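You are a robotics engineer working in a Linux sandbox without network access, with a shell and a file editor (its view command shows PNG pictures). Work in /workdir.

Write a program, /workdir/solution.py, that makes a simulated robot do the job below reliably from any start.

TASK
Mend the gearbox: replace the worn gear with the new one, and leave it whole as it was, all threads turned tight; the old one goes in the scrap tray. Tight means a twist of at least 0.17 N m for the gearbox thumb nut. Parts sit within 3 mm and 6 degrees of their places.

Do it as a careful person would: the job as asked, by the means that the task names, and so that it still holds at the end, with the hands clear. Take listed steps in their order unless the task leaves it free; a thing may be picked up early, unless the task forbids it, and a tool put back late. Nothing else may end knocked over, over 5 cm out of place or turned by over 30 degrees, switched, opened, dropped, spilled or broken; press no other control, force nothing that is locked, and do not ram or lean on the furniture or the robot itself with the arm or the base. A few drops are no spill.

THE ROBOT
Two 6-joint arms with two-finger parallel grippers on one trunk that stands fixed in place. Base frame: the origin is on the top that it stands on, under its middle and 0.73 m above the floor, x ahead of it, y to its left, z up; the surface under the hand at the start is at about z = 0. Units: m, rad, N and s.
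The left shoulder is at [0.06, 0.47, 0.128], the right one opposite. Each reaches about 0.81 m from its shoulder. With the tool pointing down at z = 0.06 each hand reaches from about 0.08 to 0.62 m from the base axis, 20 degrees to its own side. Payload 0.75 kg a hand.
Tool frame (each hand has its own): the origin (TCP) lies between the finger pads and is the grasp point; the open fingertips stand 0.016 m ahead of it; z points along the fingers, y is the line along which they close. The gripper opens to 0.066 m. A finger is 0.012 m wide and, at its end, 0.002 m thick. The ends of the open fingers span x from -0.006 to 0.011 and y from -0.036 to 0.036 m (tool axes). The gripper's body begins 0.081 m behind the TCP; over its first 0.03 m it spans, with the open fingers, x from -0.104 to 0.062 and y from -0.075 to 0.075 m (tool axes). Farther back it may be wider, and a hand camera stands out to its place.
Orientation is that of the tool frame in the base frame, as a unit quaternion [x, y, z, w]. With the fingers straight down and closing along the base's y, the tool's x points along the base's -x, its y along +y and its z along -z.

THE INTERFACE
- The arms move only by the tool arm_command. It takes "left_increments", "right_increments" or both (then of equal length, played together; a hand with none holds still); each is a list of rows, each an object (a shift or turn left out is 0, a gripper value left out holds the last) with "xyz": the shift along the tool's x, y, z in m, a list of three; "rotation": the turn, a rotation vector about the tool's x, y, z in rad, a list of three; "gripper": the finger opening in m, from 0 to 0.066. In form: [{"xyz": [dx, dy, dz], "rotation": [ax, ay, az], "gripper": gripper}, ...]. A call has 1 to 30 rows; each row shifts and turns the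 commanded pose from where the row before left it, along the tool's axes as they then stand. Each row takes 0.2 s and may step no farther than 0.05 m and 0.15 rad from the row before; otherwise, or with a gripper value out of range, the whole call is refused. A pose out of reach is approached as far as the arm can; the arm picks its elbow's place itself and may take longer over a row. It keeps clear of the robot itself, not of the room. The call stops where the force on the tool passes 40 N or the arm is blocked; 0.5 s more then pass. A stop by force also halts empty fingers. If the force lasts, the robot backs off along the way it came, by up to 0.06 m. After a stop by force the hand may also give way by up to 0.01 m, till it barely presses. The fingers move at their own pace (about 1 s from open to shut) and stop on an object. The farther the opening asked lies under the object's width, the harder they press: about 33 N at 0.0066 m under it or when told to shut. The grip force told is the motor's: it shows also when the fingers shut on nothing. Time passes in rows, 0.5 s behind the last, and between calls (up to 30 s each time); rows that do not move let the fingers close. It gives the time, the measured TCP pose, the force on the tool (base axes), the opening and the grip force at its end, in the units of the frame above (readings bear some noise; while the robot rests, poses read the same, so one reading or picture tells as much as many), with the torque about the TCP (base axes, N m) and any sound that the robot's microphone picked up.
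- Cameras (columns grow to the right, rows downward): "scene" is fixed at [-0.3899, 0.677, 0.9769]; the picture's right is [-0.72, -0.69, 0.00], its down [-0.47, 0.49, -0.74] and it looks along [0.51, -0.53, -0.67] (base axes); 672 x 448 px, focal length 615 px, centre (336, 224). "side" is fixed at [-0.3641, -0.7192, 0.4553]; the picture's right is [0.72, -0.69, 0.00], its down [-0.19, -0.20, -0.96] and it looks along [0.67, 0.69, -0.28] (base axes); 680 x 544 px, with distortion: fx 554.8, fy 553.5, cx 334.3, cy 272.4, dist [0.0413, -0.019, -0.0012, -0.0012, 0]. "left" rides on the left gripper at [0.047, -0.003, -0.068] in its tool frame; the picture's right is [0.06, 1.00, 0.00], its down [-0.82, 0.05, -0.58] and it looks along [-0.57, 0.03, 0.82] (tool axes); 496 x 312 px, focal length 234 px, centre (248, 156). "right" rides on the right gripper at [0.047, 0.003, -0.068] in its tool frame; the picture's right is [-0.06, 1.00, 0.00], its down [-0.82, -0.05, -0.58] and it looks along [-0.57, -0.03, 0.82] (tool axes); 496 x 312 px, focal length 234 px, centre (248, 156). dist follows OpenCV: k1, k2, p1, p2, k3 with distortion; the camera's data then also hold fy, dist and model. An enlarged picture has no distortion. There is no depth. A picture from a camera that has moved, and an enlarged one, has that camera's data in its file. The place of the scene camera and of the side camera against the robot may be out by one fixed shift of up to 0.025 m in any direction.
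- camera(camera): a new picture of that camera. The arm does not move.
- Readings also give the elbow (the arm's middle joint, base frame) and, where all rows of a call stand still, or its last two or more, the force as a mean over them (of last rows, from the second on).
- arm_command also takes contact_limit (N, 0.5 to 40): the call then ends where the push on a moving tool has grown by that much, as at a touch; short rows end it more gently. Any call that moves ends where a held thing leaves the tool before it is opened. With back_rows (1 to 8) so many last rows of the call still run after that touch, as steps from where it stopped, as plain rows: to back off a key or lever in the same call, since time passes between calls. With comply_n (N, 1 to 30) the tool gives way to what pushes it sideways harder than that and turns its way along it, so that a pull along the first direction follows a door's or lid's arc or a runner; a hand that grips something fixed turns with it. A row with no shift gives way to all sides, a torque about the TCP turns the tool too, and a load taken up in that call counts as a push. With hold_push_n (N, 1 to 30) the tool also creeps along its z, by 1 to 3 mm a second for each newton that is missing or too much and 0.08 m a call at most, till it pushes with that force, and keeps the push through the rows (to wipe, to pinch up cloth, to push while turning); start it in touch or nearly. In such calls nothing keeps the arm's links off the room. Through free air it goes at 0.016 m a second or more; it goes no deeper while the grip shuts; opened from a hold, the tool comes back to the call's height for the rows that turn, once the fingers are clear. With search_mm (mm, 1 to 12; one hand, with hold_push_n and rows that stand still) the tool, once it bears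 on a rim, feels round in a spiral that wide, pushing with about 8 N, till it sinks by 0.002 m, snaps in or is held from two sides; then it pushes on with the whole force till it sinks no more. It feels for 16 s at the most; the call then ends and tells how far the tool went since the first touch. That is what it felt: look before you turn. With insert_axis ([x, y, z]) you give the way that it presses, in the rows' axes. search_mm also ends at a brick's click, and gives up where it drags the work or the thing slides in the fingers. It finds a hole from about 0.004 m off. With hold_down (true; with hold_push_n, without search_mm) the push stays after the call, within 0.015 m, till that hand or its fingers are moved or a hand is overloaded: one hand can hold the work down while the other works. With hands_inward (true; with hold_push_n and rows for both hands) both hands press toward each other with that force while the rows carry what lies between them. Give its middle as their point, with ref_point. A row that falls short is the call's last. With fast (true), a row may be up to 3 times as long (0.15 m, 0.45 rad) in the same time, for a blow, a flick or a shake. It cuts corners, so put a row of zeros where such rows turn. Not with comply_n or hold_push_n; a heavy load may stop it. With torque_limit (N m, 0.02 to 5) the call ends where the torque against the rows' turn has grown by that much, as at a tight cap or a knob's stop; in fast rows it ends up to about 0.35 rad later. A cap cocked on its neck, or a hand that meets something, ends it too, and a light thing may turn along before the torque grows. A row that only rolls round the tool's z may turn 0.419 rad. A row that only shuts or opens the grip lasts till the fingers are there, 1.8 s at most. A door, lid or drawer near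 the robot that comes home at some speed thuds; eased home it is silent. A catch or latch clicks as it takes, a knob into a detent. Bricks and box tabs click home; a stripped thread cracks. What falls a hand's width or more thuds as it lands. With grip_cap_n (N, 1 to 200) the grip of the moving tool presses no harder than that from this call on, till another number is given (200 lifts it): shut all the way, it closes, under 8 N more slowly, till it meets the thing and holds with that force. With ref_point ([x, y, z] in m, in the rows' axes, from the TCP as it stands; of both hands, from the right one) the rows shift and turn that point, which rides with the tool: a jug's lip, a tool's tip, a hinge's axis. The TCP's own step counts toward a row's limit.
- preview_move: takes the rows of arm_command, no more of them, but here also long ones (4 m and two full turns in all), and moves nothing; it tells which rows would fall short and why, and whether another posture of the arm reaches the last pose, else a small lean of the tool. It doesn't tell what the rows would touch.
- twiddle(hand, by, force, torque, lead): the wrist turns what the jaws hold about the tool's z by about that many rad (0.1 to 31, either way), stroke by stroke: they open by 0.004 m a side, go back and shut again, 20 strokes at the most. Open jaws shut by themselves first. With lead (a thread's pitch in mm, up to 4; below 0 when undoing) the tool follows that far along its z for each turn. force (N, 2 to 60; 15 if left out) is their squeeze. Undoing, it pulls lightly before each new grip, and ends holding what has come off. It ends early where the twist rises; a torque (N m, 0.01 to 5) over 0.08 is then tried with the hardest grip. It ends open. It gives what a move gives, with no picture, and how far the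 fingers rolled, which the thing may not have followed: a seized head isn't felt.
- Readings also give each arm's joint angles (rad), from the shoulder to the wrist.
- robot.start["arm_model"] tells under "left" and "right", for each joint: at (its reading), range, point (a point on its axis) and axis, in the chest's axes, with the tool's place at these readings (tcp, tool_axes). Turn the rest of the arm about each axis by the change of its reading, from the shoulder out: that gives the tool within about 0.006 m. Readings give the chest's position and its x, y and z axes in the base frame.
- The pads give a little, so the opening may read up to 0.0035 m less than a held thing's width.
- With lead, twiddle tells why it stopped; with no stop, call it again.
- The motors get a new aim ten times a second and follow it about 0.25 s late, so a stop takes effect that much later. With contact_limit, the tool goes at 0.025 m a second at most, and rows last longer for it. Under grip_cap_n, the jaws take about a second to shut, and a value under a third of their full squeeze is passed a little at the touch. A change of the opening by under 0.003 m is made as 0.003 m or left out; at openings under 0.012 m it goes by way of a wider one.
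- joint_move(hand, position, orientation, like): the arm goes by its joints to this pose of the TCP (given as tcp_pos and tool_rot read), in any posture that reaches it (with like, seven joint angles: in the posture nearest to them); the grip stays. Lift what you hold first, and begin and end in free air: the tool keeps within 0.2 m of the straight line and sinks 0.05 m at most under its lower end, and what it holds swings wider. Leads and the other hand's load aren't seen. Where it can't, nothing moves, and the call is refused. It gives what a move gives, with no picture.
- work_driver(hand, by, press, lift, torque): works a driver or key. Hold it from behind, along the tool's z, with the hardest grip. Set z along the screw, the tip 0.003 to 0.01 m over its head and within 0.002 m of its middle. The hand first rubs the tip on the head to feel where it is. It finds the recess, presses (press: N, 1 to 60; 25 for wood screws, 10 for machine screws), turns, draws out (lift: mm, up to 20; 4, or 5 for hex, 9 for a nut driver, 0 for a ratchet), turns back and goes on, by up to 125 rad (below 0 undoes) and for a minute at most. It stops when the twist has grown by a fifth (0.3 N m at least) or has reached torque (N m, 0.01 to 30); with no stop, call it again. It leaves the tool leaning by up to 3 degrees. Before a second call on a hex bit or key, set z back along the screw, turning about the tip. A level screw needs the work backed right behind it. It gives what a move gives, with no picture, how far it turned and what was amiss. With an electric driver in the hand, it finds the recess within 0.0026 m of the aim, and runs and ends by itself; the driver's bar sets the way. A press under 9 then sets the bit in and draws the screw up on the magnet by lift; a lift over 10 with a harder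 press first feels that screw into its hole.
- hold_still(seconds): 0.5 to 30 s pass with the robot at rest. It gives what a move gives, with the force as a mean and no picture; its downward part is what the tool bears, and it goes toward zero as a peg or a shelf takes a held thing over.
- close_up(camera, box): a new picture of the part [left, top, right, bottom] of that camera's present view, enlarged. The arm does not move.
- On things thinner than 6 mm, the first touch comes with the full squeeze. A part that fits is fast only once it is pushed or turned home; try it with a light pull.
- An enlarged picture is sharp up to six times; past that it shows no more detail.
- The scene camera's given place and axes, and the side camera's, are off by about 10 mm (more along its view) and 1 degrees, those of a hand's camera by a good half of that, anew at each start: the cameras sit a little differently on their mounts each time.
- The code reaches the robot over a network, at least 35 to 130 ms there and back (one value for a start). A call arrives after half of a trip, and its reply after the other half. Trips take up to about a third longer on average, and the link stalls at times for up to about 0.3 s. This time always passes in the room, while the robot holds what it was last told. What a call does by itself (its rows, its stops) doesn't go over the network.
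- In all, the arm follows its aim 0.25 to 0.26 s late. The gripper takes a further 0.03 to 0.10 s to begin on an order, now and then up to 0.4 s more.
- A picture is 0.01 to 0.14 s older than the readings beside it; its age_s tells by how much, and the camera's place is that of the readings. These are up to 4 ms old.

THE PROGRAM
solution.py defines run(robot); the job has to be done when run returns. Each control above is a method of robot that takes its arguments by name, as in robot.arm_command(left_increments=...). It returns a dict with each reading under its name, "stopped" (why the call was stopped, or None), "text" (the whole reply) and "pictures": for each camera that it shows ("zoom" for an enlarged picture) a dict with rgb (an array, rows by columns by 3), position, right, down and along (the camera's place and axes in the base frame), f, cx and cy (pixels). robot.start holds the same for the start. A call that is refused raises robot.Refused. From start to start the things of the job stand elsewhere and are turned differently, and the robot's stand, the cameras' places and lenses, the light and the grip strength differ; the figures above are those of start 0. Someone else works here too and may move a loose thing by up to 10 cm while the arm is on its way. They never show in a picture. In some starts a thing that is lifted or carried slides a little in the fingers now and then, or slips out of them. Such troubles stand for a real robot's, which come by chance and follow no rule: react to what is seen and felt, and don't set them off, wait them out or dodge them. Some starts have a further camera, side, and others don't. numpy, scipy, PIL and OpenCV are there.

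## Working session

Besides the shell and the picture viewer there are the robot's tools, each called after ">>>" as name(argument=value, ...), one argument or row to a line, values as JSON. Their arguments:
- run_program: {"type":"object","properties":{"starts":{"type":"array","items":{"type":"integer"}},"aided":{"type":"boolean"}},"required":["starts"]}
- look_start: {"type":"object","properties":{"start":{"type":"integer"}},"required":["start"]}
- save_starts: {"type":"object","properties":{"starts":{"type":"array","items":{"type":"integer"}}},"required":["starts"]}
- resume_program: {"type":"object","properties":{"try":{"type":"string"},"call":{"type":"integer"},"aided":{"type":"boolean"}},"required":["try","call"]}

Start 0 reads:
clock: 0.0
left_tcp_pos: [0.2757, 0.3141, 0.3554]
left_tool_rot: [0.001, 1.0, 0.002, -0.003]
left_contact_force: [-0.5, 0.6, 0.3]
left_moment: [-0.03, -0.02, -0.02]
left_width: 0.066
left_finger_force: 0.0
left_joint angles: [0.623, -0.218, 0.0, 1.372, 0.002, 1.995, 0.621]
left_elbow: [0.0549, 0.4738, 0.4341]
right_tcp_pos: [0.396, -0.4693, 0.2048]
right_tool_rot: [0.001, 1.0, 0.001, -0.004]
right_contact_force: [-0.7, 1.1, 0.5]
right_moment: [0.01, -0.01, 0.04]
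right_width: 0.066
right_finger_force: 0.0
right_joint angles: [0.002, -0.068, 0.0, 1.728, 0.002, 1.491, 0.002]
right_elbow: [0.099, -0.4701, 0.4311]
chest position: [-0.0, -0.0, 0.128]
chest axes: [[1.0, 0.0, 0.0], [0.0, 1.0, 0.0], [0.0, 0.0, 1.0]]
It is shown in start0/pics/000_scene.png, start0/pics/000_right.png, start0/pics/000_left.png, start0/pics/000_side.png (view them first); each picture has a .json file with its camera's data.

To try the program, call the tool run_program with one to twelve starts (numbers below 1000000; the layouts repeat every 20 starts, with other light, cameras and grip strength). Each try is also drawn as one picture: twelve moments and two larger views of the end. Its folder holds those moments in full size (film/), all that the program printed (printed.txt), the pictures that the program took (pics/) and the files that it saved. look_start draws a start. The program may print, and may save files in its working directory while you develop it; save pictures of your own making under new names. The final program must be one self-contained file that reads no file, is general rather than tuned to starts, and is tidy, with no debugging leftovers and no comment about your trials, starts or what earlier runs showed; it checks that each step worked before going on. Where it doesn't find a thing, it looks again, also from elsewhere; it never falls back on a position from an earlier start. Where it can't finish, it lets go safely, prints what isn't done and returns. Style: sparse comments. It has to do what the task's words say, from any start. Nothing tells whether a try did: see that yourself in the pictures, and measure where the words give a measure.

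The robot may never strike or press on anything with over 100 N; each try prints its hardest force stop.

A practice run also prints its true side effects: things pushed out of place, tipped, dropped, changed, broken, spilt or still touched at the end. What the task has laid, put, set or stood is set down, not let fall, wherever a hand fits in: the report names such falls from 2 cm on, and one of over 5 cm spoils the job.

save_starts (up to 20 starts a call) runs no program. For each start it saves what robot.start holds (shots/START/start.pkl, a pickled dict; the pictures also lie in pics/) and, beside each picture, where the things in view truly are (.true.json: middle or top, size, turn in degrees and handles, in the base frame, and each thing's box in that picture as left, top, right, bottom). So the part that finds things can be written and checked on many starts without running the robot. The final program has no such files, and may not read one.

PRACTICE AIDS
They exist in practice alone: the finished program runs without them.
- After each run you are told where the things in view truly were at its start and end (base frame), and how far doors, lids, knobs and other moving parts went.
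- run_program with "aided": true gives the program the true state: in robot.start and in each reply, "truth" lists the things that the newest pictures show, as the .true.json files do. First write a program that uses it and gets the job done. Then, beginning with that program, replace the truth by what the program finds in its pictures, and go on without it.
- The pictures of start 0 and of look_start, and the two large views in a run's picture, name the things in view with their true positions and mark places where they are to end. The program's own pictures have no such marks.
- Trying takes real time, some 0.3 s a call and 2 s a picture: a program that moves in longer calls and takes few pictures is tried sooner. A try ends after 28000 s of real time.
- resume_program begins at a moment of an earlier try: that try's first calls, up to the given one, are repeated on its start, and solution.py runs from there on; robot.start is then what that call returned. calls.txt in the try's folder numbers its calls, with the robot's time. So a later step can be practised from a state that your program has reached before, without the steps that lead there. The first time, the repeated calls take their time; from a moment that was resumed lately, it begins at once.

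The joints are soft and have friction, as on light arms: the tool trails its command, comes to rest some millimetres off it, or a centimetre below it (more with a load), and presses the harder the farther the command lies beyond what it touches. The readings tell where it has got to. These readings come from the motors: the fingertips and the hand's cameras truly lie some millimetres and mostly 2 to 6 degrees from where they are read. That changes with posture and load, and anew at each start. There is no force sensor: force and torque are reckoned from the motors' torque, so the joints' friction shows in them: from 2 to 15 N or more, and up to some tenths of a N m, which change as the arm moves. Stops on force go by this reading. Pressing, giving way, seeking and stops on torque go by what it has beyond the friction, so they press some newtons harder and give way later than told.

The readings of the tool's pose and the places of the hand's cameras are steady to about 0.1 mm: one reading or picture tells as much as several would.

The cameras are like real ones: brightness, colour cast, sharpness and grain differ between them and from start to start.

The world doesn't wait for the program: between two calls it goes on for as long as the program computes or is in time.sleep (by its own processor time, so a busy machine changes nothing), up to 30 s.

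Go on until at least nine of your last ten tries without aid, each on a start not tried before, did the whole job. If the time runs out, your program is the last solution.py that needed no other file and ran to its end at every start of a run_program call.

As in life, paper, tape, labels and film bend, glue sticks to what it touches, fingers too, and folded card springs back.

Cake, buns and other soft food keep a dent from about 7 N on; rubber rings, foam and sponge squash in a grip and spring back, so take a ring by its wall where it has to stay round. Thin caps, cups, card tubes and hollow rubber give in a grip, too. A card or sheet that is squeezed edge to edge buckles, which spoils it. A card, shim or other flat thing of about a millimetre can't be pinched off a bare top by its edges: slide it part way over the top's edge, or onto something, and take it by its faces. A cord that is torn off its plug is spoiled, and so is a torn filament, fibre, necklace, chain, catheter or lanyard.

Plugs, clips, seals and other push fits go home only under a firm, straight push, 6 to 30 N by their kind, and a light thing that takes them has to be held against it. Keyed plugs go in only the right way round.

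```bash
cd /workdir; ls -laR . | head -100; nproc; free -g; python3 -V; pip list 2>/dev/null
```

```text
.:
total 16
drwxr-xr-x  4 agent agent 4096 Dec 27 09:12 .
drwxr-xr-x 22 root  root  4096 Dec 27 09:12 ..
drwxr-xr-x  2 agent agent 4096 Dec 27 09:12 pics
drwxr-xr-x  3 agent agent 4096 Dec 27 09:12 start0

./pics:
total 8
drwxr-xr-x 2 agent agent 4096 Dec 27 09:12 .
drwxr-xr-x 4 agent agent 4096 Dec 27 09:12 ..

./start0:
total 12
drwxr-xr-x 3 agent agent 4096 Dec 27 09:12 .
drwxr-xr-x 4 agent agent 4096 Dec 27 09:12 ..
drwxr-xr-x 2 agent agent 4096 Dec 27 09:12 pics

./start0/pics:
total 1272
drwxr-xr-x 2 agent agent   4096 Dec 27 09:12 .
drwxr-xr-x 3 agent agent   4096 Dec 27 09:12 ..
-rw-r--r-- 1 agent agent    198 Jan  1  1970 000_left.json
-rw-r--r-- 1 agent agent 188966 Jan  1  1970 000_left.png
-rw-r--r-- 1 agent agent    200 Jan  1  1970 000_right.json
-rw-r--r-- 1 agent agent 205322 Jan  1  1970 000_right.png
-rw-r--r-- 1 agent agent    198 Jan  1  1970 000_scene.json
-rw-r--r-- 1 agent agent 446336 Jan  1  1970 000_scene.png
-rw-r--r-- 1 agent agent    275 Jan  1  1970 000_side.json
-rw-r--r-- 1 agent agent 429423 Jan  1  1970 000_side.png
2
               total        used        free      shared  buff/cache   available
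Mem:               3           0           3           0           0           3
Swap:              0           0           0
Python 3.13.15
```

View /workdir/start0/pics/000_scene.png

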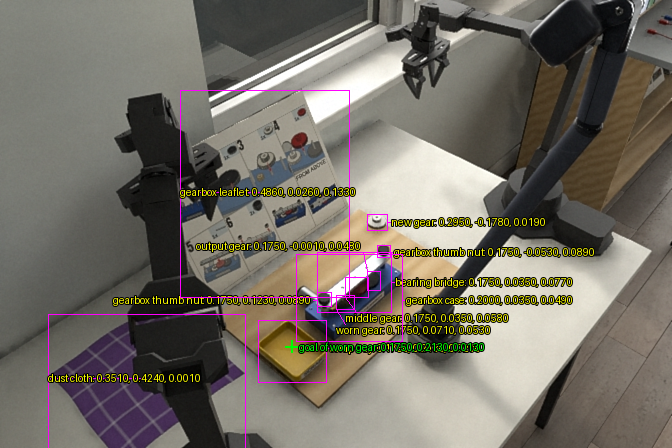

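View /workdir/start0/pics/000_right.png

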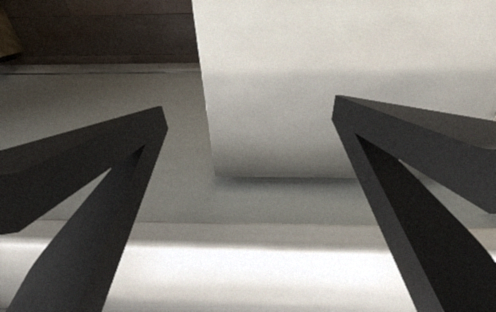

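View /workdir/start0/pics/000_left.png

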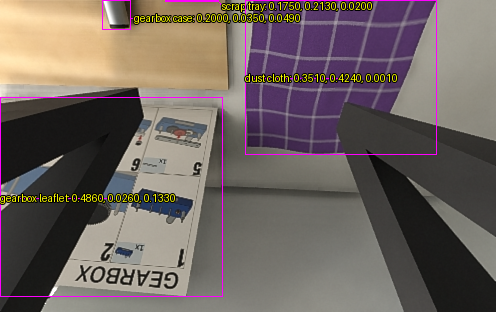

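View /workdir/start0/pics/000_side.png

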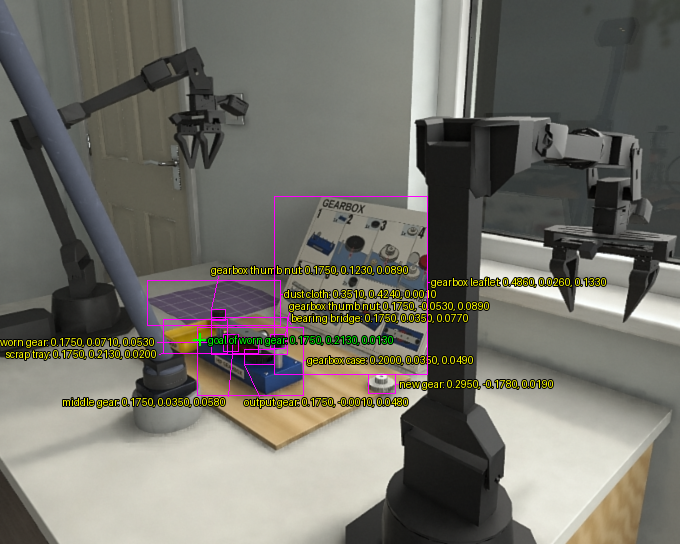

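>>> save_starts(
  starts=[0,1,2,3,4,5,6,7,8,9,10,11,12,13,14,15,16,17,18,19],
)

```text
shots/0: start.pkl, pics/000_scene.true.json, pics/000_right.true.json, pics/000_left.true.json, pics/000_side.true.json
shots/1: start.pkl, pics/000_scene.true.json, pics/000_right.true.json, pics/000_left.true.json, pics/000_side.true.json
shots/2: start.pkl, pics/000_scene.true.json, pics/000_right.true.json, pics/000_left.true.json, pics/000_side.true.json
shots/3: start.pkl, pics/000_scene.true.json, pics/000_right.true.json, pics/000_left.true.json, pics/000_side.true.json
shots/4: start.pkl, pics/000_scene.true.json, pics/000_right.true.json, pics/000_left.true.json, pics/000_side.true.json
shots/5: start.pkl, pics/000_scene.true.json, pics/000_right.true.json, pics/000_left.true.json, pics/000_side.true.json
shots/6: start.pkl, pics/000_scene.true.json, pics/000_right.true.json, pics/000_left.true.json, pics/000_side.true.json
shots/7: start.pkl, pics/000_scene.true.json, pics/000_right.true.json, pics/000_left.true.json, pics/000_side.true.json
shots/8: start.pkl, pics/000_scene.true.json, pics/000_right.true.json, pics/000_left.true.json, pics/000_side.true.json
shots/9: start.pkl, pics/000_scene.true.json, pics/000_right.true.json, pics/000_left.true.json, pics/000_side.true.json
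shots/10: start.pkl, pics/000_scene.true.json, pics/000_right.true.json, pics/000_left.true.json, pics/000_side.true.json
shots/11: start.pkl, pics/000_scene.true.json, pics/000_right.true.json, pics/000_left.true.json, pics/000_side.true.json
shots/12: start.pkl, pics/000_scene.true.json, pics/000_right.true.json, pics/000_left.true.json, pics/000_side.true.json
shots/13: start.pkl, pics/000_scene.true.json, pics/000_right.true.json, pics/000_left.true.json, pics/000_side.true.json
shots/14: start.pkl, pics/000_scene.true.json, pics/000_right.true.json, pics/000_left.true.json, pics/000_side.true.json
shots/15: start.pkl, pics/000_scene.true.json, pics/000_right.true.json, pics/000_left.true.json, pics/000_side.true.json
shots/16: start.pkl, pics/000_scene.true.json, pics/000_right.true.json, pics/000_left.true.json, pics/000_side.true.json
shots/17: start.pkl, pics/000_scene.true.json, pics/000_right.true.json, pics/000_left.true.json, pics/000_side.true.json
shots/18: start.pkl, pics/000_scene.true.json, pics/000_right.true.json, pics/000_left.true.json, pics/000_side.true.json
shots/19: start.pkl, pics/000_scene.true.json, pics/000_right.true.json, pics/000_left.true.json, pics/000_side.true.json
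```

```bash
cd /workdir; cat start0/pics/*.json; python3 -c "
import numpy, scipy, PIL, cv2
print(numpy.__version__, scipy.__version__, PIL.__version__, cv2.__version__)"; python3 -c "import matplotlib; print(matplotlib.__version__)"; python3 -c "import torch"; python3 -c "import sklearn"; which gcc g++ cc
```

```text
{"position": [0.2302, 0.3118, 0.4242], "right": [-0.0585, 0.9983, 0.0021], "down": [0.8201, 0.0468, 0.5702], "along": [0.5692, 0.0351, -0.8215], "f": 233.6, "cx": 248.0, "cy": 156.0, "age_s": 0.101}{"position": [0.3496, -0.4663, 0.2741], "right": [0.0617, 0.9981, -0.0001], "down": [0.821, -0.0507, 0.5687], "along": [0.5675, -0.0351, -0.8226], "f": 233.6, "cx": 248.0, "cy": 156.0, "age_s": 0.109}{"position": [-0.3899, 0.677, 0.9769], "right": [-0.7228, -0.691, 0.0], "down": [-0.4658, 0.4873, -0.7386], "along": [0.5104, -0.5339, -0.6741], "f": 615.4, "cx": 336.0, "cy": 224.0, "age_s": 0.104}{"position": [-0.3641, -0.7192, 0.4553], "right": [0.7191, -0.6949, 0.0], "down": [-0.1946, -0.2014, -0.96], "along": [0.6671, 0.6904, -0.28], "f": 554.8, "cx": 334.3, "cy": 272.4, "fy": 553.5, "dist": [0.0413, -0.019, -0.0012, -0.0012, 0], "model": "radial", "age_s": 0.096}2.3.5 1.16.1 12.3.0 4.12.0Traceback (most recent call last):
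  File "<string>", line 1, in <module>
    import matplotlib; print(matplotlib.__version__)
    ^^^^^^^^^^^^^^^^^
ModuleNotFoundError: No module named 'matplotlib'
Traceback (most recent call last):
  File "<string>", line 1, in <module>
    import torch
ModuleNotFoundError: No module named 'torch'
Traceback (most recent call last):
  File "<string>", line 1, in <module>
    import sklearn
ModuleNotFoundError: No module named 'sklearn'
which: no gcc in (/usr/local/sbin:/usr/local/bin:/usr/sbin:/usr/bin:/sbin:/bin)
which: no g++ in (/usr/local/sbin:/usr/local/bin:/usr/sbin:/usr/bin:/sbin:/bin)
which: no cc in (/usr/local/sbin:/usr/local/bin:/usr/sbin:/usr/bin:/sbin:/bin)
```

```bash
cd /workdir; ls -R shots/0; cat shots/0/pics/000_scene.true.json; echo; python3 -c "
import pickle
d=pickle.load(open('shots/0/start.pkl','rb'))
for k,v in d.items():
    if k=='pictures':
        for c,p in v.items(): print(c,{a:(b if a!='rgb' else b.shape) for a,b in p.items()})
    else: print(k,':',v)
"
```

```text
shots/0:
pics
start.pkl

shots/0/pics:
000_left.json
000_left.png
000_left.true.json
000_right.json
000_right.png
000_right.true.json
000_scene.json
000_scene.png
000_scene.true.json
000_side.json
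000_side.png
000_side.true.json
{"time_s": 0.0, "things": [{"name": "output gear", "centre": [0.175, -0.001, 0.048], "size": [0.051, 0.051, 0.009], "yaw": -90.0, "tilt": 0, "foot_top_z": [0.043, 0.052], "box": [367, 271, 380, 290]}, {"name": "new gear", "centre": [0.295, -0.178, 0.019], "size": [0.043, 0.043, 0.019], "yaw": 165.0, "tilt": 0, "foot_top_z": [0.009, 0.028], "box": [367, 214, 387, 230]}, {"name": "middle gear", "centre": [0.175, 0.035, 0.058], "size": [0.051, 0.051, 0.029], "yaw": -90.0, "tilt": 0, "foot_top_z": [0.043, 0.072], "box": [345, 277, 368, 297]}, {"name": "bearing bridge", "centre": [0.175, 0.035, 0.077], "size": [0.2, 0.028, 0.008], "yaw": -90.0, "tilt": 0, "foot_top_z": [0.073, 0.081], "box": [317, 252, 391, 312]}, {"name": "gearbox thumb nut", "centre": [0.175, 0.123, 0.089], "size": [0.024, 0.024, 0.017], "yaw": -90.0, "tilt": 0, "foot_top_z": [0.081, 0.098], "box": [317, 292, 331, 306]}, {"name": "gearbox thumb nut", "centre": [0.175, -0.053, 0.089], "size": [0.024, 0.024, 0.017], "yaw": -90.0, "tilt": 0, "foot_top_z": [0.081, 0.098], "box": [377, 245, 390, 257]}, {"name": "worn gear", "centre": [0.175, 0.071, 0.053], "size": [0.043, 0.043, 0.019], "yaw": -90.0, "tilt": 0, "foot_top_z": [0.043, 0.062], "box": [336, 295, 354, 309]}, {"name": "scrap", "top": [0.175, 0.213, 0.013], "size": [0.079, 0.104], "yaw": -90.0}, {"name": "scrap tray", "centre": [0.175, 0.213, 0.02], "size": [0.085, 0.11, 0.022], "yaw": -90.0, "tilt": 0, "foot_top_z": [0.009, 0.031], "box": [258, 320, 326, 382]}, {"name": "dust cloth", "centre": [0.351, 0.424, 0.001], "corners": [[0.218, 0.56, 0.002], [0.214, 0.3, 0.001], [0.477, 0.293, 0.001], [0.48, 0.553, 0.002]], "top_z": 0.002, "own_corners": [[0.218, 0.56, 0.002], [0.214, 0.3, 0.001], [0.477, 0.293, 0.001], [0.48, 0.553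, 0.002]], "lies_open": 1.0, "box": [48, 314, 245, 448]}, {"name": "gearbox case", "centre": [0.2, 0.035, 0.049], "size": [0.208, 0.13, 0.079], "yaw": -90.0, "tilt": 0, "foot_top_z": [0.009, 0.088], "box": [296, 254, 402, 341]}, {"name": "gearbox leaflet", "centre": [0.486, 0.026, 0.133], "size": [0.42, 0.193, 0.265], "yaw": -91.0, "tilt": 0, "foot_top_z": [0.0, 0.265], "box": [180, 90, 349, 297]}]}
stopped : None
text : clock: 0.0
left_tcp_pos: [0.2757, 0.3141, 0.3554]
left_tool_rot: [0.001, 1.0, 0.002, -0.003]
left_contact_force: [-0.5, 0.6, 0.3]
left_moment: [-0.03, -0.02, -0.02]
left_width: 0.066
left_finger_force: 0.0
left_joint angles: [0.623, -0.218, 0.0, 1.372, 0.002, 1.995, 0.621]
left_elbow: [0.0549, 0.4738, 0.4341]
right_tcp_pos: [0.396, -0.4693, 0.2048]
right_tool_rot: [0.001, 1.0, 0.001, -0.004]
right_contact_force: [-0.7, 1.1, 0.5]
right_moment: [0.01, -0.01, 0.04]
right_width: 0.066
right_finger_force: 0.0
right_joint angles: [0.002, -0.068, 0.0, 1.728, 0.002, 1.491, 0.002]
right_elbow: [0.099, -0.4701, 0.4311]
chest position: [-0.0, -0.0, 0.128]
chest axes: [[1.0, 0.0, 0.0], [0.0, 1.0, 0.0], [0.0, 0.0, 1.0]]
clock : 0.0
left_tcp_pos : [0.2757, 0.3141, 0.3554]
left_tool_rot : [0.001, 1.0, 0.002, -0.003]
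left_contact_force : [-0.5, 0.6, 0.3]
left_moment : [-0.03, -0.02, -0.02]
left_width : 0.066
left_finger_force : 0.0
left_joint angles : [0.623, -0.218, 0.0, 1.372, 0.002, 1.995, 0.621]
left_elbow : [0.0549, 0.4738, 0.4341]
right_tcp_pos : [0.396, -0.4693, 0.2048]
right_tool_rot : [0.001, 1.0, 0.001, -0.004]
right_contact_force : [-0.7, 1.1, 0.5]
right_moment : [0.01, -0.01, 0.04]
right_width : 0.066
right_finger_force : 0.0
right_joint angles : [0.002, -0.068, 0.0, 1.728, 0.002, 1.491, 0.002]
right_elbow : [0.099, -0.4701, 0.4311]
chest position : [-0.0, -0.0, 0.128]
chest axes : [[1.0, 0.0, 0.0], [0.0, 1.0, 0.0], [0.0, 0.0, 1.0]]
scene {'position': array([-0.3899,  0.677 ,  0.9769]), 'right': array([-0.7228, -0.691 ,  0.    ]), 'down': array([-0.4658,  0.4873, -0.7386]), 'along': array([ 0.5104, -0.5339, -0.6741]), 'f': 615.4, 'cx': 336.0, 'cy': 224.0, 'age_s': 0.104, 'rgb': (448, 672, 3)}
right {'position': array([ 0.3496, -0.4663,  0.2741]), 'right': array([ 6.170e-02,  9.981e-01, -1.000e-04]), 'down': array([ 0.821 , -0.0507,  0.5687]), 'along': array([ 0.5675, -0.0351, -0.8226]), 'f': 233.6, 'cx': 248.0, 'cy': 156.0, 'age_s': 0.109, 'rgb': (312, 496, 3)}
left {'position': array([0.2302, 0.3118, 0.4242]), 'right': array([-0.0585,  0.9983,  0.0021]), 'down': array([0.8201, 0.0468, 0.5702]), 'along': array([ 0.5692,  0.0351, -0.8215]), 'f': 233.6, 'cx': 248.0, 'cy': 156.0, 'age_s': 0.101, 'rgb': (312, 496, 3)}
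side {'position': array([-0.3641, -0.7192,  0.4553]), 'right': array([ 0.7191, -0.6949,  0.    ]), 'down': array([-0.1946, -0.2014, -0.96  ]), 'along': array([ 0.6671,  0.6904, -0.28  ]), 'f': 554.8, 'cx': 334.3, 'cy': 272.4, 'fy': 553.5, 'dist': array([ 0.0413, -0.019 , -0.0012, -0.0012,  0.    ]), 'model': 'radial', 'age_s': 0.096, 'rgb': (544, 680, 3)}
arm_model : {'left': {'at': [0.62361, -0.21782, 0.0, 1.37218, 0.00192, 1.99543, 0.62204], 'range': [[-3.05433, 3.05433], [-1.81514, 1.22173], [0.0, 0.0], [0.03491, 3.10669], [-3.05433, 3.05433], [-1.8326, 2.19911], [-3.05433, 3.05433]], 'point': [[0.06, 0.47, -0.048], [0.06, 0.47, 0.0], [0.06, 0.47, 0.0], [0.0546, 0.4739, 0.3058], [0.203, 0.3671, 0.3867], [0.2773, 0.3137, 0.4272], [0.2765, 0.314, 0.3225]], 'axis': [[0.0, 0.0, -1.0], [0.584, 0.8117, 0.0], [0.0, 0.0, 0.0], [0.584, 0.8117, 0.0], [-0.7423, 0.5341, -0.4046], [0.5847, 0.8113, -0.0018], [0.0076, -0.0033, 1.0]], 'slides': [False, False, False, False, False, False, False], 'tcp': [0.2758, 0.3143, 0.2275], 'tool_axes': [[-1.0, 0.0016, 0.0068], [0.0016, 1.0, 0.0032], [-0.0068, 0.0033, -1.0]]}, 'right': {'at': [0.00087, -0.06737, 0.0, 1.7277, 0.0014, 1.49069, 0.00209], 'range': [[-3.05433, 3.05433], [-1.81514, 1.22173], [0.0, 0.0], [0.03491, 3.10669], [-3.05433, 3.05433], [-1.8326, 2.19911], [-3.05433, 3.05433]], 'point': [[0.06, -0.47, -0.048], [0.06, -0.47, 0.0], [0.06, -0.47, 0.0], [0.0992, -0.47, 0.3034], [0.2984, -0.4698, 0.2855], [0.398, -0.4697, 0.2765], [0.3971, -0.4696, 0.1718]], 'axis': [[0.0, 0.0, 1.0], [-0.0009, 1.0, 0.0], [0.0, 0.0, 0.0], [-0.0009, 1.0, 0.0], [0.996, 0.0009, -0.0894], [-0.0008, 1.0, 0.0013], [-0.0094, 0.0013, -1.0]], 'slides': [False, False, False, False, False, False, False], 'tcp': [0.3962, -0.4694, 0.0768], 'tool_axes': [[-1.0, 0.0021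, 0.0086], [0.0021, 1.0, 0.0013], [-0.0086, 0.0013, -1.0]]}}
```

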